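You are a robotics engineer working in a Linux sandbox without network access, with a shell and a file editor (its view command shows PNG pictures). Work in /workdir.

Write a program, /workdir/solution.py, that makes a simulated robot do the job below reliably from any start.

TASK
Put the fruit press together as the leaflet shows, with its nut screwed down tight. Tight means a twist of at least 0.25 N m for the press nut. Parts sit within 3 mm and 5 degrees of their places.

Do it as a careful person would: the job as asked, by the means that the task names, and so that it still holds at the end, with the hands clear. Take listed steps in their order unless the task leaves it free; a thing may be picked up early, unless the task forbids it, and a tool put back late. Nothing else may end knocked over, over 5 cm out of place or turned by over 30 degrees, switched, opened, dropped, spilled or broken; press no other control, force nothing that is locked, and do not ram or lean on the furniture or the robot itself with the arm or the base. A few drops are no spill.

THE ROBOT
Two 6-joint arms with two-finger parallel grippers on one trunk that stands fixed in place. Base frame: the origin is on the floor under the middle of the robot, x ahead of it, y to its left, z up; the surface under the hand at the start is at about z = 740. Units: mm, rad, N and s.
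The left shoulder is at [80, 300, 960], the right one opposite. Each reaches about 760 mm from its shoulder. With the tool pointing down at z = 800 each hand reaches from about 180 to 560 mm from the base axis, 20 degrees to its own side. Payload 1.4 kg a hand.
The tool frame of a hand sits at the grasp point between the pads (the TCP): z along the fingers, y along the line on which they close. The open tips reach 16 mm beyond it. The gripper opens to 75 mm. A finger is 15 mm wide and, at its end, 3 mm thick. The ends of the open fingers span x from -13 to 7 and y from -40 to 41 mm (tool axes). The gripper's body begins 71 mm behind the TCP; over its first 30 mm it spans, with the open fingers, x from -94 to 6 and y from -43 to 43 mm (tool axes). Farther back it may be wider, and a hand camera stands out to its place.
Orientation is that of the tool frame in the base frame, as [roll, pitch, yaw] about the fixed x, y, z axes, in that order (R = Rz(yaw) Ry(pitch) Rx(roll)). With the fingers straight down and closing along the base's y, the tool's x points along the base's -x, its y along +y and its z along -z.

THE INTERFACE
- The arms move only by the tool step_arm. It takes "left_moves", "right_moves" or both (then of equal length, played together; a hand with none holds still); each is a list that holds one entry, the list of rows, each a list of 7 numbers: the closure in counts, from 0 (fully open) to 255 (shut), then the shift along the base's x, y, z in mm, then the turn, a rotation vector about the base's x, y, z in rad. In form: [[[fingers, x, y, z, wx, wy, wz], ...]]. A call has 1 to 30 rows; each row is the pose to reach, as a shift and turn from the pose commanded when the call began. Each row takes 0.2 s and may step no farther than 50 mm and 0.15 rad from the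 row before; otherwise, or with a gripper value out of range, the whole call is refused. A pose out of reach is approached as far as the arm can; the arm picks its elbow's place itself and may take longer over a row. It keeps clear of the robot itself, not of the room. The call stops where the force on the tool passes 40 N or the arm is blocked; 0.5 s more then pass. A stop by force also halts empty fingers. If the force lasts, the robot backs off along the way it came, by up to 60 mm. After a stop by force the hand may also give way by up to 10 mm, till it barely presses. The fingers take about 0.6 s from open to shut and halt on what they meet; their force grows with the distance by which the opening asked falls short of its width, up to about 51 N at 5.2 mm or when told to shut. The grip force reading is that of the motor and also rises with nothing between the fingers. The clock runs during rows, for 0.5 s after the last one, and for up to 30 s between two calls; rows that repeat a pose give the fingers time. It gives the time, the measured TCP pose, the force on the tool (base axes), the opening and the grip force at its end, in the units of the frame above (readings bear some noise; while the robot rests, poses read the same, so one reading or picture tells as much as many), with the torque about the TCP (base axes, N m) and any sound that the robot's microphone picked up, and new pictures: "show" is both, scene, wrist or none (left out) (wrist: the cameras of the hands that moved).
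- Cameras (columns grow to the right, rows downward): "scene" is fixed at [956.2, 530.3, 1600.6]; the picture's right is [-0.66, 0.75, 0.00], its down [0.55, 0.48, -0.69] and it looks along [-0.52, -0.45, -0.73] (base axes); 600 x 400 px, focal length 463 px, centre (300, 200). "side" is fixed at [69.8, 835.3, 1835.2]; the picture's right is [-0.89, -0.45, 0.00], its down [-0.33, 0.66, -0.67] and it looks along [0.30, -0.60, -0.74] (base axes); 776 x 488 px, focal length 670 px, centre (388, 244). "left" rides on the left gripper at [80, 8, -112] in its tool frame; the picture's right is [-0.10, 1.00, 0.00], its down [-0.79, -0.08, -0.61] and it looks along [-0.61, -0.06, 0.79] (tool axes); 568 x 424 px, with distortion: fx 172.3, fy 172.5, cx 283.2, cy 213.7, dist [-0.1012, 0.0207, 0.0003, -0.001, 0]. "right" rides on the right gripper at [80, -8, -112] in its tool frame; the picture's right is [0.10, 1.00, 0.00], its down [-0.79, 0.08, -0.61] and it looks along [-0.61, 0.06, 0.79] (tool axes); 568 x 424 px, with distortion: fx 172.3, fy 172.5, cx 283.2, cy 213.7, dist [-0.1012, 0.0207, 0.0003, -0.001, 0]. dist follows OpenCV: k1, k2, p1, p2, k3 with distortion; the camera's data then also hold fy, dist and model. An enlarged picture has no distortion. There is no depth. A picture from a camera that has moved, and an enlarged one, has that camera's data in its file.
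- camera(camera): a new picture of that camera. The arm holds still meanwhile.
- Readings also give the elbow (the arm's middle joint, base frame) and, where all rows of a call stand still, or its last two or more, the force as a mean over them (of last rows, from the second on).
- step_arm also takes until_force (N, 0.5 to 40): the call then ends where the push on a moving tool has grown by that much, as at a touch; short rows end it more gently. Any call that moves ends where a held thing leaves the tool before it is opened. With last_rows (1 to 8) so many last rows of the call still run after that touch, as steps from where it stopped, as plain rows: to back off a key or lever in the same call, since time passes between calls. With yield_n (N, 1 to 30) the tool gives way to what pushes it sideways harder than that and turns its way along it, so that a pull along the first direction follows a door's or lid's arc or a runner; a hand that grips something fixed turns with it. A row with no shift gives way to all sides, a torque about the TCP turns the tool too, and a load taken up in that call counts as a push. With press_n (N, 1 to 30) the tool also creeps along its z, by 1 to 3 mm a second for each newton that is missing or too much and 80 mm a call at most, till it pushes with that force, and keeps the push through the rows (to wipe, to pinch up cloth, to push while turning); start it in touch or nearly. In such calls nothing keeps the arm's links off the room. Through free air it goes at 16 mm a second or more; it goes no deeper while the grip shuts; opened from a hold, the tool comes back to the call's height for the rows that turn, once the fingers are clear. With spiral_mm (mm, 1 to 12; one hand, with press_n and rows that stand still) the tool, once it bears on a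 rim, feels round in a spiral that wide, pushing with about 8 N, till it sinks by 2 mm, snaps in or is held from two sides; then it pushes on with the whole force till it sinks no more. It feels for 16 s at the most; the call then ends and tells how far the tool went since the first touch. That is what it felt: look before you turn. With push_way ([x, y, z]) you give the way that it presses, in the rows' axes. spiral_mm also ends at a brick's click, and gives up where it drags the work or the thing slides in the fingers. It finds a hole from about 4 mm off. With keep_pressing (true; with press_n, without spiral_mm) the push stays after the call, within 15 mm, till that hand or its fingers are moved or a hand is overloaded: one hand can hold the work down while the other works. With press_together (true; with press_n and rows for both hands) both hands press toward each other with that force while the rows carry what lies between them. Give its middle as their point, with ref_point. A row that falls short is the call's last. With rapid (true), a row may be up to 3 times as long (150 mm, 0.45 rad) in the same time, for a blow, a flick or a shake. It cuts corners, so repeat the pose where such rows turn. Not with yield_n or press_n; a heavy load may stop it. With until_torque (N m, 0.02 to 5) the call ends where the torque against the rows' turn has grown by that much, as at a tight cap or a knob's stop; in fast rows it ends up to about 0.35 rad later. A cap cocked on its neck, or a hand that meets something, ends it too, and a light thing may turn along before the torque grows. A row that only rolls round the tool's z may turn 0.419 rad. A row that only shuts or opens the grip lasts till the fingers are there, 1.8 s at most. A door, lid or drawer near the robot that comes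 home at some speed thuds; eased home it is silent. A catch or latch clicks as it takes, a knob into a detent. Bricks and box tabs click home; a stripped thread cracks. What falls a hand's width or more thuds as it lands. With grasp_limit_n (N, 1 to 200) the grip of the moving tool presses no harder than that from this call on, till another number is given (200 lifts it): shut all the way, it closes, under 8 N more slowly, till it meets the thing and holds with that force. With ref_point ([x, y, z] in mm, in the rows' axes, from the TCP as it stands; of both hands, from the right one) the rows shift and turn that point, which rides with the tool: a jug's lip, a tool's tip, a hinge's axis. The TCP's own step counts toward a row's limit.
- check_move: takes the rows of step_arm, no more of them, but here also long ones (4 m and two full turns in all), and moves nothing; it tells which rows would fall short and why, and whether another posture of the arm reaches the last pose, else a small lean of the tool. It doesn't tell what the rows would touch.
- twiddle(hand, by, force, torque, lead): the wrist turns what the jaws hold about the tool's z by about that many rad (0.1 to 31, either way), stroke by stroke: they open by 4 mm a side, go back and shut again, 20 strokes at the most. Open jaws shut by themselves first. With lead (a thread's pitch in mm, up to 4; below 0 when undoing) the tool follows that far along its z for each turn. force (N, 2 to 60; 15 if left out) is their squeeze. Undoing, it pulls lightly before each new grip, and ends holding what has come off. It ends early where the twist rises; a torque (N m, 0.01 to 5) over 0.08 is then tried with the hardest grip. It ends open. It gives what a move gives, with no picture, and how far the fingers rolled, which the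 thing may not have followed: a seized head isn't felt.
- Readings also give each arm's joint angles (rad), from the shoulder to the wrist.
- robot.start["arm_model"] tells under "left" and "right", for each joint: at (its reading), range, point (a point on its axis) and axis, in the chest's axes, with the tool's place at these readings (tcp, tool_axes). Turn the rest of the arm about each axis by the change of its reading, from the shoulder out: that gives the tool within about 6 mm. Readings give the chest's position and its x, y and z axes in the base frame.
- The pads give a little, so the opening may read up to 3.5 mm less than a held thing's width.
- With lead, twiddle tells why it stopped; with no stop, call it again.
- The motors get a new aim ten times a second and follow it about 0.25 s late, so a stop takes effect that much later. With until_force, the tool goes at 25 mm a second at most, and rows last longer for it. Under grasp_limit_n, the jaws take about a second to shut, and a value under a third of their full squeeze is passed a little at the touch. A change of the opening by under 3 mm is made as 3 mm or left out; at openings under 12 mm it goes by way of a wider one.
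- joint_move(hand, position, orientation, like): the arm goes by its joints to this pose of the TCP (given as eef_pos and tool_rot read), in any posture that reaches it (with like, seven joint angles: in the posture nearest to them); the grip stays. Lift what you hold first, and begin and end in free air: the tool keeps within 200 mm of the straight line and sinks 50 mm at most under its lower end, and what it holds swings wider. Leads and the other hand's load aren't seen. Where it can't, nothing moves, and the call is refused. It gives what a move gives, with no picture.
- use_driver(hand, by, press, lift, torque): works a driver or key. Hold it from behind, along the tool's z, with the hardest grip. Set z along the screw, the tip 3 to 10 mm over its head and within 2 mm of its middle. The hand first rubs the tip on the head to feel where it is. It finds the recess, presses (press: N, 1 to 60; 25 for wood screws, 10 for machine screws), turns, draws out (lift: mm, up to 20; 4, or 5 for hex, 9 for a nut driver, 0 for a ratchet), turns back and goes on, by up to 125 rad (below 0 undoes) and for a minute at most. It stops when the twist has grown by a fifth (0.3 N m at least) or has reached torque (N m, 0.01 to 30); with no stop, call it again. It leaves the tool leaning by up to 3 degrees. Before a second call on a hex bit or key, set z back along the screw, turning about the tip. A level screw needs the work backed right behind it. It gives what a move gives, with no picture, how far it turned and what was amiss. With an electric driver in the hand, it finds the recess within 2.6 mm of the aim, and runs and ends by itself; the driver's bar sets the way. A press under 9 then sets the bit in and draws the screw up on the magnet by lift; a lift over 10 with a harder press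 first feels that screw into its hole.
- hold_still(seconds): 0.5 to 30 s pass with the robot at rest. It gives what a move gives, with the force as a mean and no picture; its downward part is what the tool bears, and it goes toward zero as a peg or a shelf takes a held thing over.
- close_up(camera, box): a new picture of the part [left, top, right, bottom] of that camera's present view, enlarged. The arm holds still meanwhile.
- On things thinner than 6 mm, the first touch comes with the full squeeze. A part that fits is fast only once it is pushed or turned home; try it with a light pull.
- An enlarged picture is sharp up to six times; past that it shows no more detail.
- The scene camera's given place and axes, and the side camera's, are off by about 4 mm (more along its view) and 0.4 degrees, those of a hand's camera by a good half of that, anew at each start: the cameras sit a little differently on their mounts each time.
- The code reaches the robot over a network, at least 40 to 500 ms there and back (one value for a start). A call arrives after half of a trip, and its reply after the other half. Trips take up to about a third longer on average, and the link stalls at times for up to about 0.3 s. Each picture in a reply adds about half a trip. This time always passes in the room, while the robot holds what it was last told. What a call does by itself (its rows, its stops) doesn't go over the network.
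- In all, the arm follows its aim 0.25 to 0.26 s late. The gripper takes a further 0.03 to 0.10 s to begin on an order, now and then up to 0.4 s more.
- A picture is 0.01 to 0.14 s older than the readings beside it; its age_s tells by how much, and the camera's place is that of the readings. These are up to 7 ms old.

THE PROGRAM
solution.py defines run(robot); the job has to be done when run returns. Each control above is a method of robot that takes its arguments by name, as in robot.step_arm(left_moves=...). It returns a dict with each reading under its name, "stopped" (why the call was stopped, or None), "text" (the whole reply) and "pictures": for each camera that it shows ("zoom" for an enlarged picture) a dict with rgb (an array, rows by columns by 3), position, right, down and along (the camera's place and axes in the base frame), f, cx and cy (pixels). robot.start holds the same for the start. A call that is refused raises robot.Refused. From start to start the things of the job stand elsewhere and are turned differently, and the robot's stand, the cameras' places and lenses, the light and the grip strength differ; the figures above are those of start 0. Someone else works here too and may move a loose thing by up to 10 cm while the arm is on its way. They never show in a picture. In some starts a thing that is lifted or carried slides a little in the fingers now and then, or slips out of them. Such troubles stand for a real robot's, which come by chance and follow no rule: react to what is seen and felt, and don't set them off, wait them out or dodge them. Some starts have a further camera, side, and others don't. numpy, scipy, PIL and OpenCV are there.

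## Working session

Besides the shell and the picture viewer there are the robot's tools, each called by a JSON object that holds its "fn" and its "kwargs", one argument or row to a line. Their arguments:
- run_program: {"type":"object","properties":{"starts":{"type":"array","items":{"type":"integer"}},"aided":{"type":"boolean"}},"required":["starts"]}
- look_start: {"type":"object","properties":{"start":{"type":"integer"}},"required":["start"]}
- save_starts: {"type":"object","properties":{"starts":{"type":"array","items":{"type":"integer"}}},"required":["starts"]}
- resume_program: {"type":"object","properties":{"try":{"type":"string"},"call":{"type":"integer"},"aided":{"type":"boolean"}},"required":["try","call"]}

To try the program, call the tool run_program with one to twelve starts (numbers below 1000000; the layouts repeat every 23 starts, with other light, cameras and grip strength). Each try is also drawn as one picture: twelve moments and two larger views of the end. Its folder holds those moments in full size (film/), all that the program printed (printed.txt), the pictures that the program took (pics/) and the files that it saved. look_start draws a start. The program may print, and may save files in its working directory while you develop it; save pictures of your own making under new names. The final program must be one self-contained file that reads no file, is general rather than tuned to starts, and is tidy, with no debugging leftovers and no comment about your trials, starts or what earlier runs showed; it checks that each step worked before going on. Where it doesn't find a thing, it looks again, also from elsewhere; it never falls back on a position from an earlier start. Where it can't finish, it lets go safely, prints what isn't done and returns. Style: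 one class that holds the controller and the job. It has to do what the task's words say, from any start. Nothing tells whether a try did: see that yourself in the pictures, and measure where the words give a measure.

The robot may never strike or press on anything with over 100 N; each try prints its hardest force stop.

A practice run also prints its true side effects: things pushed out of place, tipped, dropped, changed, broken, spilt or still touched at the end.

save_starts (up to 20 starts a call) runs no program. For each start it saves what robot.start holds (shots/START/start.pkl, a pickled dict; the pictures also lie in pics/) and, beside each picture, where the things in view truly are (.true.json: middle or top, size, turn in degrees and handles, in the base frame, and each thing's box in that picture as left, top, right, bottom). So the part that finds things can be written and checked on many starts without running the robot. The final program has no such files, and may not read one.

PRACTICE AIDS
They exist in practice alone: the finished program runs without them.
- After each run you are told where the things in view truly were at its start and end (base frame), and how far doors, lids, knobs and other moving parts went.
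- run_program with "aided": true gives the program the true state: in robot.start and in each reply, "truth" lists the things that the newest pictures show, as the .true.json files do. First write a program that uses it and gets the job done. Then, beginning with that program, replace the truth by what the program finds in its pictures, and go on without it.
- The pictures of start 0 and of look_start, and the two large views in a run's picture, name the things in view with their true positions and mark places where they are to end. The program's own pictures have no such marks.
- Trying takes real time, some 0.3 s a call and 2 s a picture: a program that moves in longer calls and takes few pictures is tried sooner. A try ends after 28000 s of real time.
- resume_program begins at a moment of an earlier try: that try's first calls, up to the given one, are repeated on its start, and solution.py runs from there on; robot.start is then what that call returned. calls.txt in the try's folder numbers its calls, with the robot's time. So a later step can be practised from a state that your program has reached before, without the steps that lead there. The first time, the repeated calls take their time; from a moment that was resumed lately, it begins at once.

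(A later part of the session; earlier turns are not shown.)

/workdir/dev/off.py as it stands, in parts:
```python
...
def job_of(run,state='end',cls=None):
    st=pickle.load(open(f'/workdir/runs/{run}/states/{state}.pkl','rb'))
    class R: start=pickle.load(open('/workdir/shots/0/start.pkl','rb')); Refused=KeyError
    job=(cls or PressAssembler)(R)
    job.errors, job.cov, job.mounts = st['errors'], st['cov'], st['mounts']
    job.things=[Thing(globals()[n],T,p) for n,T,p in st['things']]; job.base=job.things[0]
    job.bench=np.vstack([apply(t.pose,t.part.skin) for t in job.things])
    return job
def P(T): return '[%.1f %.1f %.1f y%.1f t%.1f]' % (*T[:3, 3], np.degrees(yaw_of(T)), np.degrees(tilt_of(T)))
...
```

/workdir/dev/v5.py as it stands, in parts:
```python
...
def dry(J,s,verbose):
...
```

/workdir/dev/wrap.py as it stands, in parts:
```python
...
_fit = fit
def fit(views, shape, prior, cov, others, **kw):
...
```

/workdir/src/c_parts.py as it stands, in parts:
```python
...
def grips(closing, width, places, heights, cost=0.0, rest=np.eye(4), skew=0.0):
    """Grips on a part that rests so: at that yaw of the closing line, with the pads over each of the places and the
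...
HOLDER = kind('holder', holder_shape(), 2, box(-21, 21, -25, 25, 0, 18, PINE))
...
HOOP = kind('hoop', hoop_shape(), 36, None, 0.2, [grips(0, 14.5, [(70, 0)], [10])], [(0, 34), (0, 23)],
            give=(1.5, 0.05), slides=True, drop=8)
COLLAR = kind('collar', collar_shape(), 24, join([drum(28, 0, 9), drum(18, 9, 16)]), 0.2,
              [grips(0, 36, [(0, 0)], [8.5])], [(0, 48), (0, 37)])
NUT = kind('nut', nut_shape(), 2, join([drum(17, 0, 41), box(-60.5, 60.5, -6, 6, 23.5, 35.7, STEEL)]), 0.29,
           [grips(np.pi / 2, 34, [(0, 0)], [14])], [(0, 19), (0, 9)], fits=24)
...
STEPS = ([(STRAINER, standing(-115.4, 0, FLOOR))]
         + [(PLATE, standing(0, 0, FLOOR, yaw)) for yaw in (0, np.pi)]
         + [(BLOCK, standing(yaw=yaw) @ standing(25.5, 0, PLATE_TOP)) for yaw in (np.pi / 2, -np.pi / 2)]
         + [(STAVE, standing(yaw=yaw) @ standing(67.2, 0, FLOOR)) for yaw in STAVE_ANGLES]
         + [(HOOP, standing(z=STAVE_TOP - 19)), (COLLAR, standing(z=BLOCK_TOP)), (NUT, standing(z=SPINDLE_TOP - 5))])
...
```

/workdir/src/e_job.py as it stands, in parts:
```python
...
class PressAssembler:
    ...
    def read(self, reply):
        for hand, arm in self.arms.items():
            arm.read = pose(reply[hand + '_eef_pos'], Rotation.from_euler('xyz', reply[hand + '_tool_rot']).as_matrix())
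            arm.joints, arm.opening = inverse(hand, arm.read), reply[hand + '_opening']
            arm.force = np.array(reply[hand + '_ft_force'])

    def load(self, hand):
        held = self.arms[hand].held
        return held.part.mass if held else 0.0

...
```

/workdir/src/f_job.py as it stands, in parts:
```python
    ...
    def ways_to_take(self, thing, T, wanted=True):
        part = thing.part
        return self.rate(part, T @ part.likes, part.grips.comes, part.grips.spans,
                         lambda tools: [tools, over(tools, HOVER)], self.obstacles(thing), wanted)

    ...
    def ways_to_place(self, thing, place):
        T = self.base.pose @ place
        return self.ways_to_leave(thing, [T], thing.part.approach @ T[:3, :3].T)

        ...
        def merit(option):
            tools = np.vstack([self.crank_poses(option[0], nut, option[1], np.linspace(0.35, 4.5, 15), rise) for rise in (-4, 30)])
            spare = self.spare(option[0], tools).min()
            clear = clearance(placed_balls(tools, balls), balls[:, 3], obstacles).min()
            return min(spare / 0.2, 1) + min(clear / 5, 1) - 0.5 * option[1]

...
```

```bash
cd /workdir; sed -n 261,500p src/f_job.py
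```

```text
        for stage in [height - 11, -3] if height > 15 else [-3]:
            self.glide(hand, shifted(T, stage * UP), 5, free=False)
            while miss()[2] > max(stage, 0) + 3 and searches:
                self.jiggle(hand, shifted(T, (miss()[2] - 2) * UP), *searches.pop(0))
        return miss()[2] < max(0.3 * height, 3) and np.hypot(*miss()[:2]) < 9

    def leave(self, hand):
        """Eases the arm, opens the fingers and draws them up."""
        arm = self.arms[hand]
        self.follow(hand, [self.posture(hand)], free=False)
        arm.held.lost, arm.held = True, None
        self.move_fingers(hand, max(arm.opening + GAP_TO_LEAVE + 2, 13))
        self.glide(hand, shifted(self.tool(hand), LIFT * UP))

    def put(self, plan):
        """Brings the held thing to the plan's end and leaves it there."""
        hand, arm, thing = plan.hand, self.arms[plan.hand], plan.thing
        drop = thing.part.drop * (plan.final and not plan.nudge)

        def end(shift):
            return shifted(self.base.pose @ plan.end, shift)

        def servo(shift, tolerance):
            self.servo(hand, end(shift) @ inv(arm.hold), arm.hold[:3, 3], tolerance)

        if not plan.nudge:
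            self.travel(hand, end(plan.shifts[0]) @ inv(arm.hold))
            for margin in (0.06 if thing.failures else 0.1, 0.03, 0.03):
                self.examine_hold(hand, margin)
                servo(plan.shifts[-1] + 4 * UP, 2.5)
                servo(plan.shifts[-1], 1.0)
                if plan.shifts is SET_DOWN:
                    self.glide(hand, end(-4 * UP) @ inv(arm.hold), 5, free=False)
                    break
                if self.lower(hand, end(drop * UP), plan.shifts[-1][2] - drop):
                    break
                self.glide(hand, end(plan.shifts[-1] + 8 * UP) @ inv(arm.hold), free=False)
            else:
                raise RuntimeError(f'the {thing.part.name} does not go into its place')
        if plan.final and thing.part.slides:
            servo(max(thing.pose[2, 3] - end(0 * UP)[2, 3], drop) * UP, 1.2)
        self.leave(hand)
        thing.pose = end(0 * UP)
        if plan.final:
            views = self.look_at_press(hand, apply(thing.pose, thing.part.skin))
            found = fit(views, thing.part.shape, end(0 * UP), doubt(2, 1.5, 0.02, 0.03), self.shapes(thing))
            thing.pose, thing.lost = found.pose, found.support < 0.5
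        else:
            thing.lost = False

    def sits(self, thing, place, play):
        """Whether a thing is in a place, give or take that play in the plane. The nut may be on its way down."""
        miss = apart(thing.part, thing.pose, self.base.pose @ place)
        turn = np.linalg.norm(miss[3:] if thing.part.fits < 10 else tilt_of(thing.pose))
        lowest = NUT_SEAT - place[2, 3] - 3 if thing.part is NUT else -3
        return np.hypot(*miss[:2]) < play and lowest < miss[2] < 3 + (thing.part is NUT) and turn < 0.05 + play / 100

    def unload(self, failed):
        """Sets down what a hand still holds after its plan has failed: in a stand, or else on the bench."""
        thing, part, slots = failed.thing, failed.thing.part, self.free_slots(failed.thing)
        wanted = np.zeros((2, len(part.grips.costs)), bool)
        wanted[failed.side, failed.grip] = True
        options = [(self.free_spots(thing, [rest], 100), SET_DOWN) for rest in part.rests[::-1 if slots else 1]]
        for poses, shifts in [(slots if failed.final else [], part.approach)] + options:
            ways = poses and self.ways_to_leave(thing, poses, shifts, wanted)
            if ways and ways.merit.any():
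                self.arms[failed.hand].plan = self.best_plan(thing, ways, ways)
                return self.put(self.arms[failed.hand].plan)
        raise RuntimeError(f'there is no room to set the {part.name} down')

    def free_hand(self):
        """Draws the working hand out of its trouble, and empties it."""
        if self.working:
            hand, arm = self.working, self.arms[self.working]
            arm.bias = np.zeros(6)
            self.find_aim(hand)
            if not arm.held:
                self.move_fingers(hand, arm.opening + GAP_TO_LEAVE + 2)
            self.glide(hand, shifted(self.tool(hand), (10 if arm.held else LIFT) * UP), free=False)
            if arm.held:
                self.unload(arm.plan)

    # ---- screwing the nut down

    def crank_poses(self, hand, nut, lean, angles, rise=0.0):
        """The tool with its fingertips at the nut's bar, by those angles round from the side that faces away from it."""
        centre = np.r_[self.base.pose[:2, 3], nut.pose[2, 3] + BAR_HEIGHT - 8 + rise]
        bearing = bearing_of(hand, centre)
        R = tool_turn(bearing + 0.35 * (np.minimum(angles, np.pi) - np.pi / 2), lean)
        return pose(centre + CRANK_RADIUS * about(2, bearing + angles)[..., 0] - R @ TIP, R)

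    def crank_angle(self, hand):
        centre = self.base.pose[:3, 3]
        way = apply(self.tool(hand), TIP) - centre
        return (np.arctan2(way[1], way[0]) - bearing_of(hand, centre) + 0.8) % (2 * np.pi) - 0.8

    def choose_crank(self, nut):
        """The hand and the lean that serve best to push the bar round."""
        balls, obstacles = gripper_balls(0), self.obstacles(nut) + [(drum(17, 0, 41), nut.pose)]

        def merit(option):
            tools = np.vstack([self.crank_poses(option[0], nut, option[1], np.linspace(0.35, 4.5, 15), rise) for rise in (-4, 30)])
            spare = self.spare(option[0], tools).min()
            clear = clearance(placed_balls(tools, balls), balls[:, 3], obstacles).min()
            return min(spare / 0.2, 1) + min(clear / 5, 1) - 0.5 * option[1]

        return max(product(SIDE, np.arange(0.6, 1.25, 0.05)), key=merit)

    def strain(self, hand, nut, lean):
        """Leans the fingertips on the bar harder and harder. Tells whether it stands the full twist."""
        for share in (0.5, 0.8, 1, 1):
            angle = self.crank_angle(hand)
            way = about(2, bearing_of(hand, self.base.pose[:3, 3]) + angle - np.pi / 2)[:, 0]
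            self.follow(hand, self.posture_for(hand, self.crank_poses(hand, nut, lean, np.full(2, angle))),
                        push=share * TWIST / CRANK_RADIUS * way, free=False)
            if angle - self.crank_angle(hand) > 0.3:
                return False
        return angle - self.crank_angle(hand) < 0.06 and -self.arms[hand].force @ way * CRANK_RADIUS > TWIST / 2

    def crank(self, hand, nut, lean):
        """Pushes the bar on by about half a turn. Tells whether the nut has become tight."""
        def sweep(angles, rise=0.0):
            return self.posture_for(hand, self.crank_poses(hand, nut, lean, angles, rise))

        angle = (yaw_of(nut.pose) - bearing_of(hand, nut.pose[:3, 3]) - 0.8) % np.pi + 1.4
        self.travel(hand, self.crank_poses(hand, nut, lean, angle, 32))
        self.glide(hand, self.crank_poses(hand, nut, lean, angle))
        step = 0.7 if nut.pose[2, 3] < BENCH_Z + NUT_SEAT + 3 else 2.0
        tight = False
        while angle > 0.4 and not tight:
            start, angle = angle, max(angle - step, 0.35)
            self.follow(hand, sweep(np.linspace(start, angle, int((start - angle) / 0.25) + 2)[1:]), free=False)
            if self.crank_angle(hand) > angle + 0.3:
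                tight = self.strain(hand, nut, lean)
                angle = self.crank_angle(hand)
        angle = self.crank_angle(hand) + 0.15
        self.follow(hand, [sweep(angle)] * 2 + [sweep(angle, rise) for rise in (11, 22, 32)], free=False)
        return tight

    def look_at_nut(self, hand, nut):
        """Measures the height of the nut on the spindle and the turn of its bar."""
        centre = np.r_[self.base.pose[:2, 3], nut.pose[2, 3]]
        views = self.look_at_press(hand, centre + drum(62, -5, 45).corners[0])
        others = self.shapes(nut)
        seen = [[(view, thinned(visible_edges(view, NUT.shape, T, others), 150)) for view in views]
                for T in pose(centre) @ turned(48)[:24]]
        turn = np.argmax([sum(agreement(view, e, e.uv[None], 4)[0] for view, e in both if len(e.uv)) for both in seen])
        found = fit(views, NUT.shape, standing(*centre, turn * np.pi / 24), doubt(1, 2, 0.02, 0.1), others)
        nut.pose = found.pose
        if found.support < FOUND or np.linalg.norm(nut.pose[:2, 3] - centre[:2]) > 4 or tilt_of(nut.pose) > 0.12:
            nut.lost = True
            raise RuntimeError('the nut is not on the spindle')

    def tighten(self, nut):
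        """Cranks the nut down till it has twice stood the full twist."""
        hand, lean = self.choose_crank(nut)
        self.travel(hand, self.crank_poses(hand, nut, lean, np.pi / 2, 45))
        self.move_fingers(hand, 0)
        self.look_at_nut(hand, nut)
        proofs = 0
        for _ in range(24):
            proofs = proofs + 1 if self.crank(hand, nut, lean) else 0
            self.look_at_nut(hand, nut)
            if proofs >= 2 and nut.pose[2, 3] < BENCH_Z + NUT_SEAT + 3:
                return
        raise RuntimeError('the nut does not come tight')

    # ---- the job

    def prepare(self):
        for hand in SIDE:
            self.find_aim(hand)
            self.follow(hand, np.linspace(self.posture(hand), self.posture(hand) - [0, 0.25, 0, 0, 0, 0], 5)[1:])
            self.park(hand)
        self.find_base()
        for hand in SIDE:
            self.calibrate(hand)
            self.learn_fingers(hand)
        self.survey()

    def do_step(self, number):
        """Brings a part to its place in that step of the leaflet, and sees that it sits there."""
        part, place = STEPS[number]
        loose = [thing for thing in self.things if thing.part is part and not thing.placed]
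        troubles, troubled = 0, False
        for attempt in range(16):
            plan = None
            try:
                if troubled:
                    self.free_hand()
                troubled = False
                for thing in self.things:
                    if thing.lost:
                        self.hunt(thing, place)
                for thing in loose:
                    if self.sits(thing, place, min(2.2 + 0.2 * attempt, 3)):
                        if part is NUT:
                            self.tighten(thing)
                        thing.placed = True
                        return
                plan = self.choose(loose, [place for other, place in STEPS[number:] if other is part])
                self.take(plan)
                self.put(plan)
            except self.troubles as trouble:
                troubles, troubled = troubles + 1, True
                if troubles > 6:
                    raise
                print(f'{trouble}; trying again')
            if plan and (troubled or plan.final):
                plan.thing.failures += (plan,)
        raise RuntimeError(f'the {part.name} does not stay in its place')

    def assemble(self):
        """Does the job as far as it can, tells what is left undone, and clears the hands away."""
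        done = 0
        try:
            self.prepare()
            while done < len(STEPS):
                self.do_step(done)
                done += 1
            print('the press is put together and its nut is tight')
        except self.troubles as trouble:
            print(f'{trouble}. Not done: ' + ', '.join(dict.fromkeys(part.name for part, _ in STEPS[done:])))
        for _ in range(3):
            with suppress(*self.troubles):
                if done < len(STEPS):
                    self.free_hand()
                if self.working:
                    self.park(self.working)
                return


def run(robot):
    PressAssembler(robot).assemble()
```

```bash
cd /workdir; cat dev/wrap.py dev/build.sh dev/res.sh dev/lg.sh dev/v5.py dev/off.py dev/fake.py
```

```text
# ======================================================================== dev wrapper
import pickle, time, traceback, os, sys
np.set_printoptions(precision=2, suppress=True, linewidth=200)
_D = SimpleNamespace(log=None, t0=time.time(), clock=0, n=0, depth=0, job=None, truth=[], quiet=0, rec=None, last=None)
_NAMES = {id(v.shape): k for k, v in list(globals().items()) if hasattr(v, 'shape') and hasattr(v, 'skin')}


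def say(*a):
    print('%6.1f %5.0f ' % (_D.clock, time.time() - _D.t0) + ' ' * _D.depth, *a, file=_D.log, flush=True)


def _p(T):
    return '[%.1f %.1f %.1f y%.1f t%.1f]' % (*T[:3, 3], np.degrees(yaw_of(T)), np.degrees(tilt_of(T)))


def _x(x):
    return '[%.1f %.1f %.1f | %.1f %.1f %.1f]' % (*x[:3], *np.degrees(x[3:]))


def _s(a):
    if isinstance(a, np.ndarray) and a.shape == (4, 4): return _p(a)
    if isinstance(a, np.ndarray): return str(a.ravel()) if a.size < 7 else '<%s>' % (a.shape,)
    if hasattr(a, 'merit') and hasattr(a, 'come'): return '{%s %s merit %.2f w%d/%d lean %.0f pad %s %s -> %s%s}' % (a.thing.part.name, a.hand, a.merit, a.thing.part.grips.widths[a.grip], a.thing.part.grips.spans[a.grip], np.degrees(np.arctan2(-a.come[2, 0], -a.come[2, 2])), apply(a.come, PAD).round(), _p(a.start), _p(a.end), (' NUDGE' if a.nudge else '') if a.final else ' RELAY')
    if hasattr(a, 'merit'): return 'ways'
    if hasattr(a, 'part'): return a.part.name + _p(a.pose)
    if hasattr(a, 'skin'): return a.name
    if hasattr(a, 'rgb'): return 'v%d' % a.number
    if isinstance(a, (list, tuple)): return '(' + ' '.join(map(_s, a[:6])) + ')'
    if isinstance(a, (float, np.floating)): return '%.2f' % a
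    if isinstance(a, (str, int, bool, np.bool_, type(None))): return str(a)
    if isinstance(a, SimpleNamespace) and not hasattr(a, 'planes'): return '{' + ' '.join(k + '=' + _s(v) for k, v in vars(a).items()) + '}'
    return '.'


class _Robot:
    def __init__(s, robot): s.robot, s.start, s.Refused, s.calls = robot, robot.start, robot.Refused, 0

    def __getattr__(s, name):
        def call(**kw):
            r = getattr(s.robot, name)(**kw); s.calls += 1
            _D.clock = r.get('clock', _D.clock); _D.last = r
            if r.get('truth'): _D.truth = r['truth']
            extra = [l for l in r['text'].split('\n') if not l.strip().startswith(('left_', 'right_', 'clock', 'chest', 'truth', 'left joints', 'right joints'))]
            if name != 'close_up' and (r.get('stopped') or any(extra)): say('ROBOT', name, r.get('stopped'), extra)
            return r
        return call


def _draw(view, shape, T, others, text):
    im = (255 * (view.rgb / 255) ** 0.7).astype(np.uint8)
    E = visible_edges(view, shape, T, others)
    if len(E.uv):
        for uv, w, g in zip(E.uv, E.way, nearest_peaks(*edge_peaks(view, E, 4), np.zeros(len(E.uv)), 1.2)[1]):
            t = w[::-1] * [1, -1]
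            cv2.line(im, tuple(np.rint((uv - t) * 16).astype(int)), tuple(np.rint((uv + t) * 16).astype(int)), (0, 255, 255) if g > .4 else (255, 0, 255), 1, cv2.LINE_AA, 4)
    cv2.putText(im, text, (3, 30), 0, .5, (255, 255, 0))
    return im[..., ::-1]


_TRUTH = {'STAVE': 'oak stave', 'PLATE': 'half plate', 'BLOCK': 'press block', 'HOOP': 'steel hoop', 'COLLAR': 'thrust collar'}


def _truth(name, T):
    near = [t for t in _D.truth if t['name'] == _TRUTH.get(name)]
    if not near: return ''
    c = apply(T, {'STAVE': [0, 0, 50], 'PLATE': [29.5, 0, 21], 'BLOCK': [0, 0, 33], 'HOOP': [0, 0, 11.5], 'COLLAR': [0, 0, 8]}[name])
    t = min(near, key=lambda t: np.linalg.norm(c - t['centre']))
    return 'TRUE-EST %s yaw %s tilt %s' % (np.array(t['centre']) - c, t['yaw'], t['tilt'])


_fit = fit


def fit(views, shape, prior, cov, others, **kw):
    f = _fit(views, shape, prior, cov, others, **kw)
    if not _D.quiet:
        name = _NAMES.get(id(shape), 'shape%d' % len(shape.looks))
        say('fit', name, _s(views), 'sup %.2f n %d' % (f.support, f.count), _x(offset(f.pose, prior)), _p(f.pose), _truth(name, f.pose))
        for v in views: cv2.imwrite('fits/%03d_%s.jpg' % (v.number, name), _draw(v, shape, f.pose, others, '%s %.2f' % (name, f.support)))
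        pickle.dump(('fit', name, [(v.number, v.camera) for v in views], prior, cov, [(_NAMES.get(id(s)), T) for s, T in others], f.pose, f.support), _D.rec); _D.rec.flush()
    return f


def _wrap(name, quiet=False, result=True):
    if not hasattr(PressAssembler, name): return
    inner = getattr(PressAssembler, name)

    def outer(self, *a, **kw):
        say(name, *map(_s, a), *(k + '=' + _s(v) for k, v in kw.items())); _D.depth += 1; _D.quiet += quiet
        try: r = inner(self, *a, **kw)
        except RuntimeError as e:
            if not hasattr(e, 'said'): say('TROUBLE', e); e.said = True
            raise
        finally: _D.depth -= 1; _D.quiet -= quiet
        if r is not None and result: say(' ->', _s(r))
        return r
    setattr(PressAssembler, name, outer)


_look, _follow = PressAssembler.look, PressAssembler.follow


def _dev_look(self, camera, points):
    v = _look(self, camera, points); _D.n += 1; v.number = _D.n
    pic = dict(_D.last['pictures']['zoom']); pic['rgb'] = cv2.imencode('.png', pic['rgb'])[1]
    pickle.dump(('view', v.number, camera, pic, v.camera, {h: (a.opening, self.tool(h)) for h, a in self.arms.items()}), _D.rec); _D.rec.flush()
    return v


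def _dev_follow(self, hand, postures, *a, **kw):
    q0 = self.posture(hand)
    try: return _follow(self, hand, postures, *a, **kw)
    finally:
        arm = self.arms[hand]; T = self.tool_for(hand, postures[-1]); pt = arm.hold[:3, 3] if arm.held else PAD
        say('.', 'call', self.robot.calls, hand[0], len(postures), 'miss', apply(self.tool(hand), pt) - apply(T, pt), 'F', arm.force, 'open %.1f' % arm.opening)
        pickle.dump(('move', hand, q0, np.array(postures), self.posture(hand), inverse(hand, arm.aim), arm.joints, arm.force, _D.last[hand + '_moment'], self.load(hand), kw), _D.rec)


PressAssembler.look, PressAssembler.follow = _dev_look, _dev_follow
for _n in 'park calibrate learn_fingers survey travel do_step choose relay take put examine_hold lower jiggle leave hunt make_out free_hand unload tighten strain crank choose_crank'.split(): _wrap(_n)
_wrap('find', quiet=True); _wrap('find_base', quiet=True)


def _state(job):
    return dict(errors=job.errors, cov=job.cov, mounts=job.mounts, working=job.working, bias={h: a.bias for h, a in job.arms.items()},
                aim={h: a.aim for h, a in job.arms.items()}, closure={h: a.closure for h, a in job.arms.items()}, calls=job.robot.calls, bench=job.bench,
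                things=[(_NAMES[id(t.part.shape)], t.pose, t.placed) for t in job.things],
                held={h: ([t is a.held for t in job.things].index(True), a.hold, a.width) for h, a in job.arms.items() if a.held})


def _restore(job, st):
    job.errors, job.cov, job.mounts, job.working = st['errors'], st['cov'], st['mounts'], st['working']
    job.things = [Thing(globals()[n], T, p) for n, T, p in st['things']]; job.base = job.things[0]
    for h, a in job.arms.items(): a.bias, a.aim, a.closure, a.astray = st['bias'][h], st['aim'][h], st['closure'][h], False
    if job.cov[33, 33] > 1e-3:
        for h in SIDE:
            r = np.arange(69)[ARM[h]][REST]; job.errors[r] = 0; job.cov[r] = 0; job.cov[:, r] = 0; job.cov[r, r] = ARM_SPREAD[REST] ** 2
    job.robot.calls = st['calls']; job.bench = st['bench']
    for h, (i, hold, width) in st.get('held', {}).items(): job.arms[h].held, job.arms[h].hold, job.arms[h].width = job.things[i], hold, width


def mark(job, name):
    pickle.dump(_state(job), open('states/%s.pkl' % name, 'wb')); say('=== MARK', name, 'after call', job.robot.calls)


if hasattr(PressAssembler, 'do_step'):
    _do_step = PressAssembler.do_step

    def _dev_step(self, number):
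        pickle.dump(_state(self), open('states/%02d.pkl' % number, 'wb')); say('=== STEP', number, 'after call', self.robot.calls)
        return _do_step(self, number)
    PressAssembler.do_step = _dev_step


def _main(job):
    job.assemble()


def run(robot):
    _D.log = open('log.txt', 'w'); _D.rec = open('rec.pkl', 'wb'); _D.t0 = time.time()
    for d in ('fits', 'states'): os.makedirs(d, exist_ok=True)
    if 'scene' not in robot.start['pictures'] or 'left' not in robot.start['pictures']:
        robot.start['pictures'].update(pickle.load(open(_FROM + '/states/pictures.pkl', 'rb')))
    pickle.dump({k: v for k, v in robot.start['pictures'].items() if k != 'zoom'}, open('states/pictures.pkl', 'wb'))
    _D.job = job = PressAssembler(_Robot(robot)); _D.last = robot.start
    try: _main(job)
    except Exception: say(traceback.format_exc()); print(traceback.format_exc()[-300:])
    pickle.dump(_state(job), open('states/end.pkl', 'wb')); say('END cpu %.0f' % time.process_time())
#!/bin/bash
# build.sh [final | extra files...]
cd /workdir
if [ "$1" = final ]; then cat src/*.py > solution.py; else cat src/*.py dev/wrap.py "$@" > solution.py; fi
python -c "
import ast;ast.parse(open('solution.py').read())" && wc -l solution.py
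#!/bin/bash
# res.sh RUN STEP LAST [extra]: build a solution that resumes RUN at STEP and goes on till LAST; prints the call to resume at
cat > /tmp/res.py <<X


_FROM = '/workdir/runs/$1'


def _main(job):
    _restore(job, pickle.load(open('/workdir/runs/$1/states/' + '$2'.zfill(2) + '.pkl', 'rb')))
    for number in range(${FROM:-$2}, $3 + 1): job.do_step(number) if number < 18 else job.park(job.working)
    _after(job)


def _after(job): pass
X
/workdir/dev/build.sh /tmp/res.py $4
python -c "
import pickle;print('call',pickle.load(open('/workdir/runs/$1/states/'+'$2'.zfill(2)+'.pkl','rb'))['calls'])"
#!/bin/bash
# lg.sh RUN STEP [STEP2]: compact log of steps
f=/workdir/runs/$1/log.txt
sed -n "/=== STEP $2 /,/=== STEP $((${3:-$2}+1)) /p" $f | grep -v "^ \[\|fit BASE\|do_step\| take {\| put {\| sits {\|choose" | cut -c14-${W:-190}
exec(open('/workdir/dev/off.py').read())
# offline dry run of the planner on surveyed layouts
def dry(J,s,verbose):
    B=J.base.pose; have=[t.part for t in J.things]; out=[]
    if not any(p is NUT for p in have): J.add(NUT,B@standing(-125,400,0,1.57))
    if not any(p is STRAINER for p in have): J.add(HOLDER,B@standing(-120,230,0,.2)); J.add(STRAINER,B@standing(-120,230,8,.2))
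    for n,(part,place) in enumerate(STEPS):
        for k in range(3):
            t=time.time()
            try: plan=J.choose([x for x in J.things if x.part is part and not x.placed],[p for o,p in STEPS[n:] if o is part])
            except Exception as e: out.append(f'\n   {n} {part.name} FAIL {e} {time.time()-t:.0f}s\n'); [x for x in J.things if x.part is part and not x.placed][0].placed=True; break
            G=plan.come; lean=np.degrees(np.arctan2(-G[2,0],-G[2,2]))
            out.append(f'{part.name[:3]}{"" if plan.final else "*"}:{plan.hand[0]}{plan.merit:.1f}/{lean:.0f}/{part.grips.widths[plan.grip]:.0f}'+(f'({time.time()-t:.0f}s)' if time.time()-t>3 else ''))
            if verbose: print(n,out[-1],P(plan.start),P(B@plan.end),apply(G,PAD),time.time()-t)
            plan.thing.pose=B@plan.end; J.working=plan.hand
            if plan.final: plan.thing.placed=True; break
    print(s,' '.join(out),flush=True)
if __name__=='__main__':
  for s in sys.argv[1].split(','): dry(job_of('008_start'+s),s,len(sys.argv)>2)
import os
os.environ['OMP_NUM_THREADS']=os.environ['OPENBLAS_NUM_THREADS']='1'
import pickle, time, sys, json, glob
from PIL import Image
open('/tmp/all.py','w').write(''.join(open(f).read() for f in sorted(glob.glob('/workdir/src/*.py'))))
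for _f in ('/tmp/all.py','/workdir/dev/tools.py'): exec(compile(open(_f).read(),_f,'exec'))
cv2.setNumThreads(1)
np.set_printoptions(precision=2,suppress=True,linewidth=190,legacy='1.25')
def records(run):
    with open(f'/workdir/runs/{run}/rec.pkl','rb') as f:
        while True:
            try: yield pickle.load(f)
            except Exception: return
def views_of(run,want=None):
    V={}
    for r in records(run):
        if r[0]=='view' and (want is None or r[1] in want):
            _,n,name,pic,cam,arms=r; pic['rgb']=cv2.imdecode(pic['rgb'],1); v=new_view(pic); v.name=name; v.camera=cam; v.number=n; v.arms=arms; v.raw=pic['rgb']
            for h,(o,T) in arms.items():
                v.screens.append((gripper_shape(round(o)),T))
                if h!=name: v.screens.append((arm_shape(h,inverse(h,T)),np.eye(4)))
            V[n]=v
    return V
def job_of(run,state='end',cls=None):
    st=pickle.load(open(f'/workdir/runs/{run}/states/{state}.pkl','rb'))
    class R: start=pickle.load(open('/workdir/shots/0/start.pkl','rb')); Refused=KeyError
    job=(cls or PressAssembler)(R)
    job.errors, job.cov, job.mounts = st['errors'], st['cov'], st['mounts']
    job.things=[Thing(globals()[n],T,p) for n,T,p in st['things']]; job.base=job.things[0]
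    job.bench=np.vstack([apply(t.pose,t.part.skin) for t in job.things])
    return job
def P(T): return '[%.1f %.1f %.1f y%.1f t%.1f]' % (*T[:3, 3], np.degrees(yaw_of(T)), np.degrees(tilt_of(T)))
def X(x): return '[%.1f %.1f %.1f | %.1f %.1f %.1f]' % (*x[:3], *np.degrees(x[3:]))
# crude stand-in robot: perfect arm, blank pictures; only to catch syntax / shape errors
import pickle,sys,os
src=open('/workdir/solution.py').read(); exec(compile(src,'solution.py','exec'))
class Fake:
    class Refused(Exception): pass
    def __init__(s,n):
        s.start=pickle.load(open(f'/workdir/shots/{n}/start.pkl','rb')); s.r={k:v for k,v in s.start.items() if k!='pictures'}; s.r['text']=''
        s.T={h:pose(s.r[h+'_eef_pos'],Rotation.from_euler('xyz',s.r[h+'_tool_rot']).as_matrix()) for h in SIDE}
    def rep(s):
        for h in SIDE: s.r[h+'_eef_pos']=s.T[h][:3,3]; s.r[h+'_tool_rot']=Rotation.from_matrix(s.T[h][:3,:3]).as_euler('xyz')
        return dict(s.r)
    def joint_move(s,hand,position,orientation): s.T[hand]=pose(position,Rotation.from_euler('xyz',orientation).as_matrix()); return s.rep()
    def step_arm(s,**kw):
        for h in SIDE:
            if h+'_moves' in kw: row=kw[h+'_moves'][0][-1]; s.T[h]=twist(s.T[h],np.array(row[1:])); s.r[h+'_opening']=75*(1-row[0]/255); s.r['clock']+=.2*len(kw[h+'_moves'][0])+.7
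        return s.rep()
    def close_up(s,camera,box): return dict(s.rep(),pictures={'zoom':s.start['pictures'][camera]})
os.makedirs('/tmp/fake',exist_ok=True); os.chdir('/tmp/fake')
PressAssembler.learn0=PressAssembler.learn
def learn(self,*a): self.learn0(*a); return True
PressAssembler.learn=learn
run(Fake(int(sys.argv[1])))
```

```bash
cd /workdir; cat > dev/v6.py <<'E'
exec(open('/workdir/dev/off.py').read())
for s in sys.argv[1].split(','):
    J=job_of('008_start'+s)
    B=J.base.pose
    print('layout',s,'base',P(B))
    for t in J.things:
        if t.part in (NUT,COLLAR,HOOP,HOLDER): print('  ',t.part.name,P(t.pose))
    have=[t.part for t in J.things]
    for n,(part,place) in enumerate(STEPS):
        th=[x for x in J.things if x.part is part and not x.placed]
        if not th: continue
        th=th[0]
        if part in (COLLAR,NUT):
            tk=J.ways_to_take(th,th.pose); lv=J.ways_to_place(th,place)
            print(part.name,'take',tk.merit.max(1),'leave',lv.merit.max(1))
            for nm,w in (('take',tk),('leave',lv)):
                for side in (0,1):
                    G=part.grips.comes; lean=np.degrees(np.arctan2(-G[:,2,0],-G[:,2,2]))
                    print('   ',nm,side,sorted(set(lean[w.merit[side]>0].round())))
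        th.pose=B@place; th.placed=True
E
python dev/v6.py 2,5
```

```text
layout 2 base [574.6 0.9 740.0 y0.1 t0.0]
   holder [455.1 230.2 740.0 y-8.7 t0.0]
   collar [874.0 -38.0 740.0 y0.0 t0.0]
   hoop [678.4 293.4 740.0 y-4.0 t0.0]
   nut [642.1 94.5 740.0 y150.0 t0.0]
collar take [0. 0.] leave [3.9 3.9]
    take 0 []
    take 1 []
    leave 0 [35.0, 40.0, 45.0, 50.0, 55.0, 60.0, 65.0, 70.0]
    leave 1 [40.0, 45.0, 50.0, 55.0, 60.0, 65.0, 70.0]
nut take [0. 0.] leave [3.9 3.9]
    take 0 []
    take 1 []
    leave 0 [-50.0, -45.0, 35.0, 40.0, 45.0, 50.0, 55.0, 60.0, 65.0, 70.0]
    leave 1 [40.0, 45.0, 50.0, 55.0, 60.0, 65.0, 70.0]
layout 5 base [435.2 366.0 740.0 y45.0 t0.0]
   holder [198.3 421.3 740.0 y39.1 t0.0]
   collar [287.9 318.2 740.0 y-0.0 t0.0]
   hoop [375.9 683.1 740.0 y9.7 t0.0]
   nut [421.1 486.0 740.0 y170.0 t0.0]
collar take [3.9  2.49] leave [4. 0.]
    take 0 [-40.0, -35.0, -30.0, -25.0, -20.0, -15.0, -10.0, -5.0, -0.0, 5.0, 10.0, 15.0, 20.0, 25.0, 30.0, 35.0, 40.0, 45.0, 50.0, 55.0]
    take 1 [45.0, 50.0, 55.0]
    leave 0 [-35.0, -30.0, -25.0, -20.0, -15.0, -10.0, -5.0, -0.0, 5.0, 10.0, 15.0, 20.0, 25.0, 30.0, 35.0, 40.0, 45.0, 50.0, 55.0, 60.0, 65.0, 70.0]
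    leave 1 []
nut take [0. 0.] leave [4. 0.]
    take 0 []
    take 1 []
    leave 0 [-50.0, -45.0, -40.0, -35.0, -30.0, -25.0, -20.0, -15.0, -10.0, -5.0, -0.0, 5.0, 10.0, 15.0, 20.0, 25.0, 30.0, 35.0, 40.0, 45.0, 50.0, 55.0, 60.0, 65.0, 70.0]
    leave 1 []
```

```bash
cd /workdir; ls runs | tr '\n' ' '; python - <<'E'
import json,glob
for s in (2,5):
    f=sorted(glob.glob(f'shots/{s}/pics/*scene*.true.json'))[0]
    d=json.load(open(f))
    d=d if isinstance(d,list) else d.get('things',d)
    for t in d:
        if 'collar' in t['name'] or 'hoop' in t['name']: print(s,t)
E
python - <<'E'
exec(open('/workdir/dev/off.py').read())
for r in ('019_start2','019_start5'):
    st=pickle.load(open(f'/workdir/runs/{r}/states/00.pkl','rb'))
    print(r,[(n,P(T)) for n,T,p in st['things'] if n in ('BASE','NUT','COLLAR','HOOP')])
E
```

```text
002_start0 003_start0 003_start1 003_start12 003_start15 003_start3 003_start9 004_start0 004_start12 004_start3 005_start0 005_start12 005_start3 006_start12 007_start0 007_start3 008_start0 008_start1 008_start10 008_start11 008_start13 008_start14 008_start2 008_start4 008_start5 008_start6 008_start7 008_start8 009_start0 009_start1 009_start12 010_start12 011_start12 012_start12 013_start12 014_start12 015_start12 016_start12 017_start12 018_start12 019_start13 019_start2 019_start3 019_start5 019_start6 019_start8 020_start0 2 {'name': 'steel hoop', 'centre': [675.0, 291.0, 751.0], 'size': [159.0, 159.0, 23.0], 'yaw': -92.0, 'tilt': 0, 'foot_top_z': [740.0, 763.0], 'box': [284, 128, 338, 169]}
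2 {'name': 'thrust collar', 'centre': [457.0, 53.0, 748.0], 'size': [56.0, 53.0, 16.0], 'yaw': -85.0, 'tilt': 0, 'foot_top_z': [740.0, 756.0]}
5 {'name': 'steel hoop', 'centre': [379.0, 684.0, 751.0], 'size': [159.0, 159.0, 23.0], 'yaw': -74.0, 'tilt': 0, 'foot_top_z': [740.0, 763.0], 'box': [267, 129, 325, 170]}
5 {'name': 'thrust collar', 'centre': [292.0, 318.0, 748.0], 'size': [56.0, 53.0, 16.0], 'yaw': -73.0, 'tilt': 0, 'foot_top_z': [740.0, 756.0], 'box': [248, 238, 273, 259]}
019_start2 [('BASE', '[574.5 1.3 740.0 y0.1 t0.0]'), ('NUT', '[435.2 383.4 740.0 y110.0 t0.0]'), ('HOOP', '[680.6 294.2 740.0 y6.0 t0.0]'), ('COLLAR', '[460.7 52.5 740.0 y0.0 t0.0]')]
019_start5 [('BASE', '[436.1 366.8 740.0 y44.8 t0.0]'), ('NUT', '[113.2 565.7 740.0 y149.1 t0.0]'), ('COLLAR', '[288.6 318.7 740.0 y-0.0 t0.0]'), ('HOOP', '[376.9 684.1 740.0 y-5.1 t0.0]')]
```

```bash
cd /workdir; cat > /tmp/v7.py <<'E'
__name__='x'
exec(open('/workdir/dev/v5.py').read())
for r in sys.argv[1].split(','): dry(job_of(r,'00'),r,False)
E
python /tmp/v7.py 019_start2 & python /tmp/v7.py 019_start5; wait; dev/build.sh; timeout 300 python dev/fake.py 0; tail -5 /tmp/fake/log.txt
```

```text
019_start2 str:l3.7/15/3 hal:l2.6/55/7 hal*:r3.8/15/34 hal:r4.0/30/24 blo:r3.7/40/24 blo:r3.5/55/24 sta:l3.6/60/10 sta:r3.3/65/10 sta:l3.9/35/10 sta:r3.9/40/10 sta:r4.1/35/10 sta:r3.9/50/10 sta:l3.5/35/10 sta:l3.7/35/10 sta:r3.9/35/10 sta:l4.0/30/10 hoo:l3.9/35/14 col:l3.9/50/36 nut:l4.0/40/34
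019_start5 str:l3.3/-25/3 hal:l3.0/60/34 hal:l4.0/30/24 blo:l3.9/35/24 blo:l2.9/20/24 sta:l4.1/10/10 sta:l4.1/10/10 sta:l4.1/25/10 sta:l4.1/25/10 sta:l4.1/10/10 sta:l4.1/10/10 sta:l3.9/10/10 sta:l3.7/35/10 sta:l3.7/55/10 sta:l3.2/65/33 hoo:l4.0/10/14 col:l4.1/30/36 nut:l4.1/10/34
1980 solution.py
ine 1793, in assemble
  File "solution.py", line 1751, in prepare
  File "solution.py", line 1902, in outer
  File "solution.py", line 1288, in find_base
  File "solution.py", line 1902, in outer
  File "solution.py", line 1267, in find
TypeError: fit() takes 5 positional arguments but 6 were given

  File "solution.py", line 1902, in outer
  File "solution.py", line 1267, in find
TypeError: fit() takes 5 positional arguments but 6 were given

  10.0     3  END cpu 7
```

```bash
cd /workdir; python - <<'E'
import re
s=open('dev/wrap.py').read()
s=s.replace("def fit(views, shape, prior, cov, others, **kw):\n    f = _fit(views, shape, prior, cov, others, **kw)","def fit(views, shape, prior, cov, others, *a, **kw):\n    f = _fit(views, shape, prior, cov, others, *a, **kw)")
open('dev/wrap.py','w').write(s)
E
dev/build.sh; timeout 500 python dev/fake.py 0; tail -15 /tmp/fake/log.txt | cut -c1-200
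```

```text
1980 solution.py
not to be found: stave, half plate. Not done: strainer, half plate, block, stave, hoop, collar, nut
  86.3    43     . call 44 r 20 miss [-3.64  2.13  3.28] F [ 0.7  0.9 -0.3] open 75.0
  90.6    43    . call 45 l 18 miss [ 2.42 -4.55 -7.19] F [ 0.9 -0.2 -0.5] open 75.0
  90.6    43   fit BASE (v20) sup 0.21 n 847 [84.4 -48.2 53.4 | -6.5 -2.3 8.5] [603.9 -103.8 793.4 y8.6 t6.9] 
  90.6    43   find stave (((v12 v19) <(5175, 3)>) ((v11 v20) <(5175, 3)>)) 1
  90.6    47    -> ()
  90.6    47   find half plate (((v12 v19) <(5175, 3)>) ((v11 v20) <(5175, 3)>)) 1
  90.6    49    -> ()
  90.6    49   find strainer (((v12 v19) <(5175, 3)>) ((v11 v20) <(5175, 3)>)) 1
  90.6    49    -> ([519.8 84.0 740.0 y28.5 t0.0])
  90.6    49   TROUBLE not to be found: stave, half plate
  90.6    49  free_hand
  93.2    49   . call 48 l 4 miss [ 0.46 -0.03 -5.28] F [ 0.9 -0.2 -0.5] open 75.0
  93.2    49  park left
  97.9    49   . call 49 l 20 miss [-3.46 -0.24  2.23] F [ 0.9 -0.2 -0.5] open 75.0
  97.9    49  END cpu 59
```

{"fn": "run_program", "kwargs": {
  "starts": [0,5,11],
  "aided": true
}}

```text
start 0: the program ran to its end; ended at 1146 s after 614 calls; force stops 0; side effects: none; picture: runs/021_start0/film.png
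truly, at the start (base frame, mm): oak stave middle [504.0, 329.0, 798.0], turned -90.0 degrees; oak stave middle [504.0, 287.0, 798.0], turned -90.0 degrees; oak stave middle [504.0, 245.0, 798.0], turned -90.0 degrees; oak stave middle [504.0, 203.0, 798.0], turned -90.0 degrees; oak stave middle [504.0, 161.0, 798.0], turned -90.0 degrees; oak stave middle [530.0, -174.0, 798.0], turned -96.0 degrees; oak stave middle [526.0, -216.0, 798.0], turned -96.0 degrees; oak stave middle [522.0, -257.0, 798.0], turned -96.0 degrees; oak stave middle [518.0, -299.0, 798.0], turned -96.0 degrees; oak stave middle [513.0, -341.0, 798.0], turned -96.0 degrees; steel hoop middle [645.0, 303.0, 751.0], turned -83.0 degrees; half plate middle [390.0, -110.0, 761.0], turned -117.0 degrees; press block middle [621.0, -247.0, 773.0], turned -86.0 degrees; half plate middle [375.0, -368.0, 761.0], turned -88.0 degrees; press block middle [625.0, -346.0, 773.0], turned -74.0 degrees; thrust collar middle [372.0, 59.0, 748.0], turned -102.0 degrees
truly, at the end (base frame, mm): oak stave middle [457.0, -71.0, 835.0], turned -162.0 degrees; oak stave middle [584.0, -29.0, 835.0], turned -162.0 degrees; oak stave middle [456.0, -29.0, 835.0], turned 162.0 degrees; oak stave middle [481.0, -104.0, 835.0], turned -126.0 degrees; oak stave middle [560.0, 4.0, 835.0], turned -126.0 degrees; oak stave middle [481.0, 4.0, 835.0], turned -54.0 degrees; oak stave middle [520.0, 17.0, 835.0], turned -89.0 degrees; oak stave middle [520.0, -117.0, 835.0], turned -90.0 degrees; oak stave middle [559.0, -104.0, 835.0], turned -54.0 degrees; oak stave middle [584.0, -70.0, 835.0], turned -18.0 degrees; steel hoop middle [521.0, -49.0, 876.0], turned -80.0 degrees; half plate middle [551.0, -49.0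, 806.0], turned -90.0 degrees; press block middle [521.0, -75.0, 840.0], turned -90.0 degrees; half plate middle [491.0, -50.0, 806.0], turned 90.0 degrees; press block middle [521.0, -24.0, 840.0], turned -90.0 degrees; thrust collar middle [520.0, -51.0, 881.0], turned -84.0 degrees
the strainer is not where it was; trying again
the strainer is not where it was; trying again
the holder is not where it was; trying again
the press is put together and its nut is tight

start 5: the program ran to its end; ended at 976 s after 634 calls; force stops 0; side effects: none; picture: runs/021_start5/film.png
truly, at the start (base frame, mm): oak stave middle [206.0, 604.0, 798.0], turned -49.0 degrees; oak stave middle [234.0, 573.0, 798.0], turned -49.0 degrees; oak stave middle [262.0, 541.0, 798.0], turned -49.0 degrees; oak stave middle [289.0, 510.0, 798.0], turned -49.0 degrees; oak stave middle [317.0, 478.0, 798.0], turned -49.0 degrees; oak stave middle [541.0, 256.0, 798.0], turned -42.0 degrees; oak stave middle [573.0, 228.0, 798.0], turned -42.0 degrees; oak stave middle [604.0, 200.0, 798.0], turned -42.0 degrees; oak stave middle [635.0, 172.0, 798.0], turned -42.0 degrees; oak stave middle [666.0, 144.0, 798.0], turned -42.0 degrees; steel hoop middle [379.0, 684.0, 751.0], turned -74.0 degrees; half plate middle [444.0, 190.0, 761.0], turned -15.0 degrees; press block middle [580.0, 386.0, 773.0], turned -41.0 degrees; half plate middle [639.0, 39.0, 761.0], turned -41.0 degrees; press block middle [703.0, 260.0, 773.0], turned -74.0 degrees; thrust collar middle [292.0, 318.0, 748.0], turned -73.0 degrees
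truly, at the end (base frame, mm): oak stave middle [372.0, 378.0, 835.0], turned -9.0 degrees; oak stave middle [505.0, 358.0, 835.0], turned -9.0 degrees; oak stave middle [391.0, 415.0, 835.0], turned -45.0 degrees; oak stave middle [486.0, 321.0, 835.0], turned -45.0 degrees; oak stave middle [498.0, 398.0, 835.0], turned -153.0 degrees; oak stave middle [469.0, 427.0, 835.0], turned -117.0 degrees; oak stave middle [428.0, 434.0, 835.0], turned -81.0 degrees; oak stave middle [449.0, 302.0, 835.0], turned -81.0 degrees; oak stave middle [380.0, 338.0, 835.0], turned -153.0 degrees; oak stave middle [408.0, 309.0, 835.0], turned 63.0 degrees; steel hoop middle [440.0, 370.0, 877.0], turned -18.0 degrees; half plate middle [418.0, 347.0, 806.0], turned 135.0 degrees; press block middle [456.0, 350.0, 840.0], turned -45.0 degrees; half plate middle [460.0, 388.0, 806.0], turned -45.0 degrees; press block middle [421.0, 386.0, 840.0], turned -45.0 degrees; thrust collar middle [439.0, 367.0, 881.0], turned -59.0 degrees
the stave does not go into its place; trying again
the press is put together and its nut is tight

start 11: the program ran to its end; ended at 163 s after 72 calls; force stops 0; side effects: none; picture: runs/021_start11/film.png
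truly, at the start (base frame, mm): oak stave middle [174.0, 610.0, 798.0], turned -39.0 degrees; oak stave middle [207.0, 584.0, 798.0], turned -39.0 degrees; oak stave middle [240.0, 558.0, 798.0], turned -39.0 degrees; oak stave middle [273.0, 531.0, 798.0], turned -39.0 degrees; oak stave middle [305.0, 505.0, 798.0], turned -39.0 degrees; oak stave middle [578.0, 187.0, 798.0], turned -42.0 degrees; oak stave middle [609.0, 158.0, 798.0], turned -42.0 degrees; oak stave middle [640.0, 130.0, 798.0], turned -42.0 degrees; oak stave middle [671.0, 102.0, 798.0], turned -42.0 degrees; oak stave middle [702.0, 74.0, 798.0], turned -42.0 degrees; steel hoop middle [335.0, 726.0, 751.0], turned -13.0 degrees; half plate middle [447.0, 206.0, 761.0], turned -25.0 degrees; press block middle [579.0, 311.0, 773.0], turned -15.0 degrees; half plate middle [536.0, 68.0, 761.0], turned -55.0 degrees; press block middle [730.0, 236.0, 773.0], turned -12.0 degrees; thrust collar middle [271.0, 380.0, 748.0], turned -61.0 degrees
truly, at the end (base frame, mm): oak stave middle [174.0, 610.0, 798.0], turned -39.0 degrees; oak stave middle [207.0, 584.0, 798.0], turned -39.0 degrees; oak stave middle [240.0, 558.0, 798.0], turned -39.0 degrees; oak stave middle [273.0, 531.0, 798.0], turned -39.0 degrees; oak stave middle [305.0, 505.0, 798.0], turned -39.0 degrees; oak stave middle [578.0, 187.0, 798.0], turned -42.0 degrees; oak stave middle [609.0, 158.0, 798.0], turned -42.0 degrees; oak stave middle [640.0, 130.0, 798.0], turned -42.0 degrees; oak stave middle [671.0, 102.0, 798.0], turned -42.0 degrees; oak stave middle [702.0, 74.0, 798.0], turned -42.0 degrees; steel hoop middle [335.0, 726.0, 751.0], turned -13.0 degrees; half plate middle [447.0, 206.0, 761.0], turned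 -25.0 degrees; press block middle [579.0, 311.0, 773.0], turned -15.0 degrees; half plate middle [536.0, 68.0, 761.0], turned -55.0 degrees; press block middle [730.0, 236.0, 773.0], turned -12.0 degrees; thrust collar middle [271.0, 380.0, 748.0], turned -61.0 degrees
the left arm was stopped: out of reach; trying again
the left arm was stopped: out of reach; trying again
the left arm was stopped: out of reach; trying again
the left arm was stopped: out of reach; trying again
the left arm was stopped: out of reach; trying again
the left arm was stopped: out of reach; trying again
the left arm was stopped: out of reach. Not done: strainer, half plate, block, stave, hoop, collar, nut
```

```bash
cd /workdir; W=220 dev/lg.sh 021_start11 0 | head -70
```

```text
 === STEP 0 after call 43
   -> {strainer left merit 3.40 w3/17 lean 5 pad [ 0. -4. 31.] [157.6 443.2 748.0 y-150.7 t0.0] -> [-115.4 -0.0 45.0 y0.0 t0.0]}
   travel left [157.0 444.3 828.0 y-60.7 t175.0]
    ROBOT step_arm None ["left hand out of reach, approached as far as the arm can: row 27 (row 27: the arm would meet the robot's body; short by 9.0 mm and 0.017 rad)"]
    . call 44 l 28 miss [10.34 20.07 12.73] F [0.2 0.5 1.1] open 16.5
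    TROUBLE the left arm was stopped: out of reach
  free_hand
   . call 47 l 4 miss [ 1.44 -0.42  0.5 ] F [-0.2 -0.1 -0.9] open 26.6
   -> {strainer left merit 3.22 w3/17 lean -25 pad [ 0. -4. 32.] [157.6 443.2 748.0 y-150.7 t0.0] -> [-115.4 -0.0 45.0 y0.0 t0.0]}
   travel left [154.6 448.4 828.5 y-60.7 t155.0]
    ROBOT step_arm None ["left hand out of reach, approached as far as the arm can: row 12 (row 12: the arm would meet the robot's body; short by 7.0 mm and 0.017 rad)"]
    . call 48 l 12 miss [4.26 2.07 3.57] F [-0.3  0.7  1.4] open 16.5
    TROUBLE the left arm was stopped: out of reach
  free_hand
   . call 51 l 4 miss [-0.29  0.74  0.39] F [-0.5 -0.3 -1.6] open 26.6
   -> {strainer left merit 3.22 w3/17 lean -25 pad [ 0.  4. 32.] [157.6 443.2 748.0 y29.3 t0.0] -> [-115.4 -0.0 45.0 y180.0 t0.0]}
   travel left [154.6 448.4 828.5 y-60.7 t155.0]
    ROBOT step_arm None ["left hand out of reach, approached as far as the arm can: row 6 (row 6: the arm would meet the robot's body; short by 4.0 mm and 0.017 rad)"]
    . call 52 l 6 miss [1.42 2.17 0.39] F [-0.5 -0.7  0.2] open 16.5
    TROUBLE the left arm was stopped: out of reach
  free_hand
   . call 55 l 4 miss [0.63 0.81 2.13] F [-0.6  0.5 -0.7] open 26.6
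   -> {strainer left merit 2.89 w3/17 lean 5 pad [ 0. -4. 31.] [157.6 443.2 748.0 y-150.7 t0.0] -> [-115.4 -0.0 45.0 y0.0 t0.0]}
   travel left [157.0 444.3 828.0 y-60.7 t175.0]
    ROBOT step_arm None ["left hand out of reach, approached as far as the arm can: row 13 (row 13: the arm would meet the robot's body; short by 6.0 mm and 0.017 rad)"]
    . call 56 l 13 miss [ 3.6  10.14  6.01] F [-0.5  1.1  0.9] open 16.5
    TROUBLE the left arm was stopped: out of reach
  free_hand
   . call 59 l 4 miss [ 0.8  -0.21  0.4 ] F [ 0.3 -0.7 -0.7] open 26.6
   -> {strainer left merit 2.74 w3/17 lean -25 pad [ 0. -4. 32.] [157.6 443.2 748.0 y-150.7 t0.0] -> [-115.4 -0.0 45.0 y0.0 t0.0]}
   travel left [154.6 448.4 828.5 y-60.7 t155.0]
    ROBOT step_arm None ["left hand out of reach, approached as far as the arm can: row 13 (row 13: the arm would meet the robot's body; short by 3.0 mm and 0.017 rad)"]
    . call 60 l 13 miss [1.39 1.91 1.03] F [ 0.7 -1.  -0.3] open 16.5
    TROUBLE the left arm was stopped: out of reach
  free_hand
   . call 63 l 4 miss [ 0.55  0.85 -0.02] F [-0.6  0.4 -2.6] open 26.6
   -> {strainer left merit 2.74 w3/17 lean -25 pad [ 0.  4. 32.] [157.6 443.2 748.0 y29.3 t0.0] -> [-115.4 -0.0 45.0 y180.0 t0.0]}
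   travel left [154.6 448.4 828.5 y-60.7 t155.0]
    ROBOT step_arm None ["left hand out of reach, approached as far as the arm can: row 6 (row 6: the arm would meet the robot's body; short by 4.0 mm and 0.017 rad)"]
    . call 64 l 6 miss [-0.07  2.87 -1.42] F [-0.2 -0.1  0.1] open 16.5
    TROUBLE the left arm was stopped: out of reach
  free_hand
   . call 67 l 4 miss [ 1.77 -0.02 -0.39] F [-0.1  0.3 -2.2] open 26.6
   relay {strainer left merit 2.46 w3/17 lean 5 pad [ 0. -4. 31.] [157.6 443.2 748.0 y-150.7 t0.0] -> [-115.4 -0.0 45.0 y0.0 t0.0]} ways ways
    -> {strainer left merit 2.46 w3/17 lean 5 pad [ 0. -4. 31.] [157.6 443.2 748.0 y-150.7 t0.0] -> [-115.4 -0.0 45.0 y0.0 t0.0]}
   -> {strainer left merit 2.46 w3/17 lean 5 pad [ 0. -4. 31.] [157.6 443.2 748.0 y-150.7 t0.0] -> [-115.4 -0.0 45.0 y0.0 t0.0]}
   travel left [157.0 444.3 828.0 y-60.7 t175.0]
    ROBOT step_arm None ["left hand out of reach, approached as far as the arm can: row 13 (row 13: the arm would meet the robot's body; short by 5.0 mm and 0.017 rad)"]
    . call 68 l 13 miss [3.61 9.06 3.11] F [-1.3 -0.9  1.7] open 16.5
    TROUBLE the left arm was stopped: out of reach
 free_hand
  . call 71 l 4 miss [ 0.44 -0.52  0.08] F [ 0.2  0.4 -1.5] open 26.6
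 park left
  . call 72 l 15 miss [ 1.42 -0.32 -2.38] F [0.  0.2 0. ] open 26.6
 END cpu 31
```

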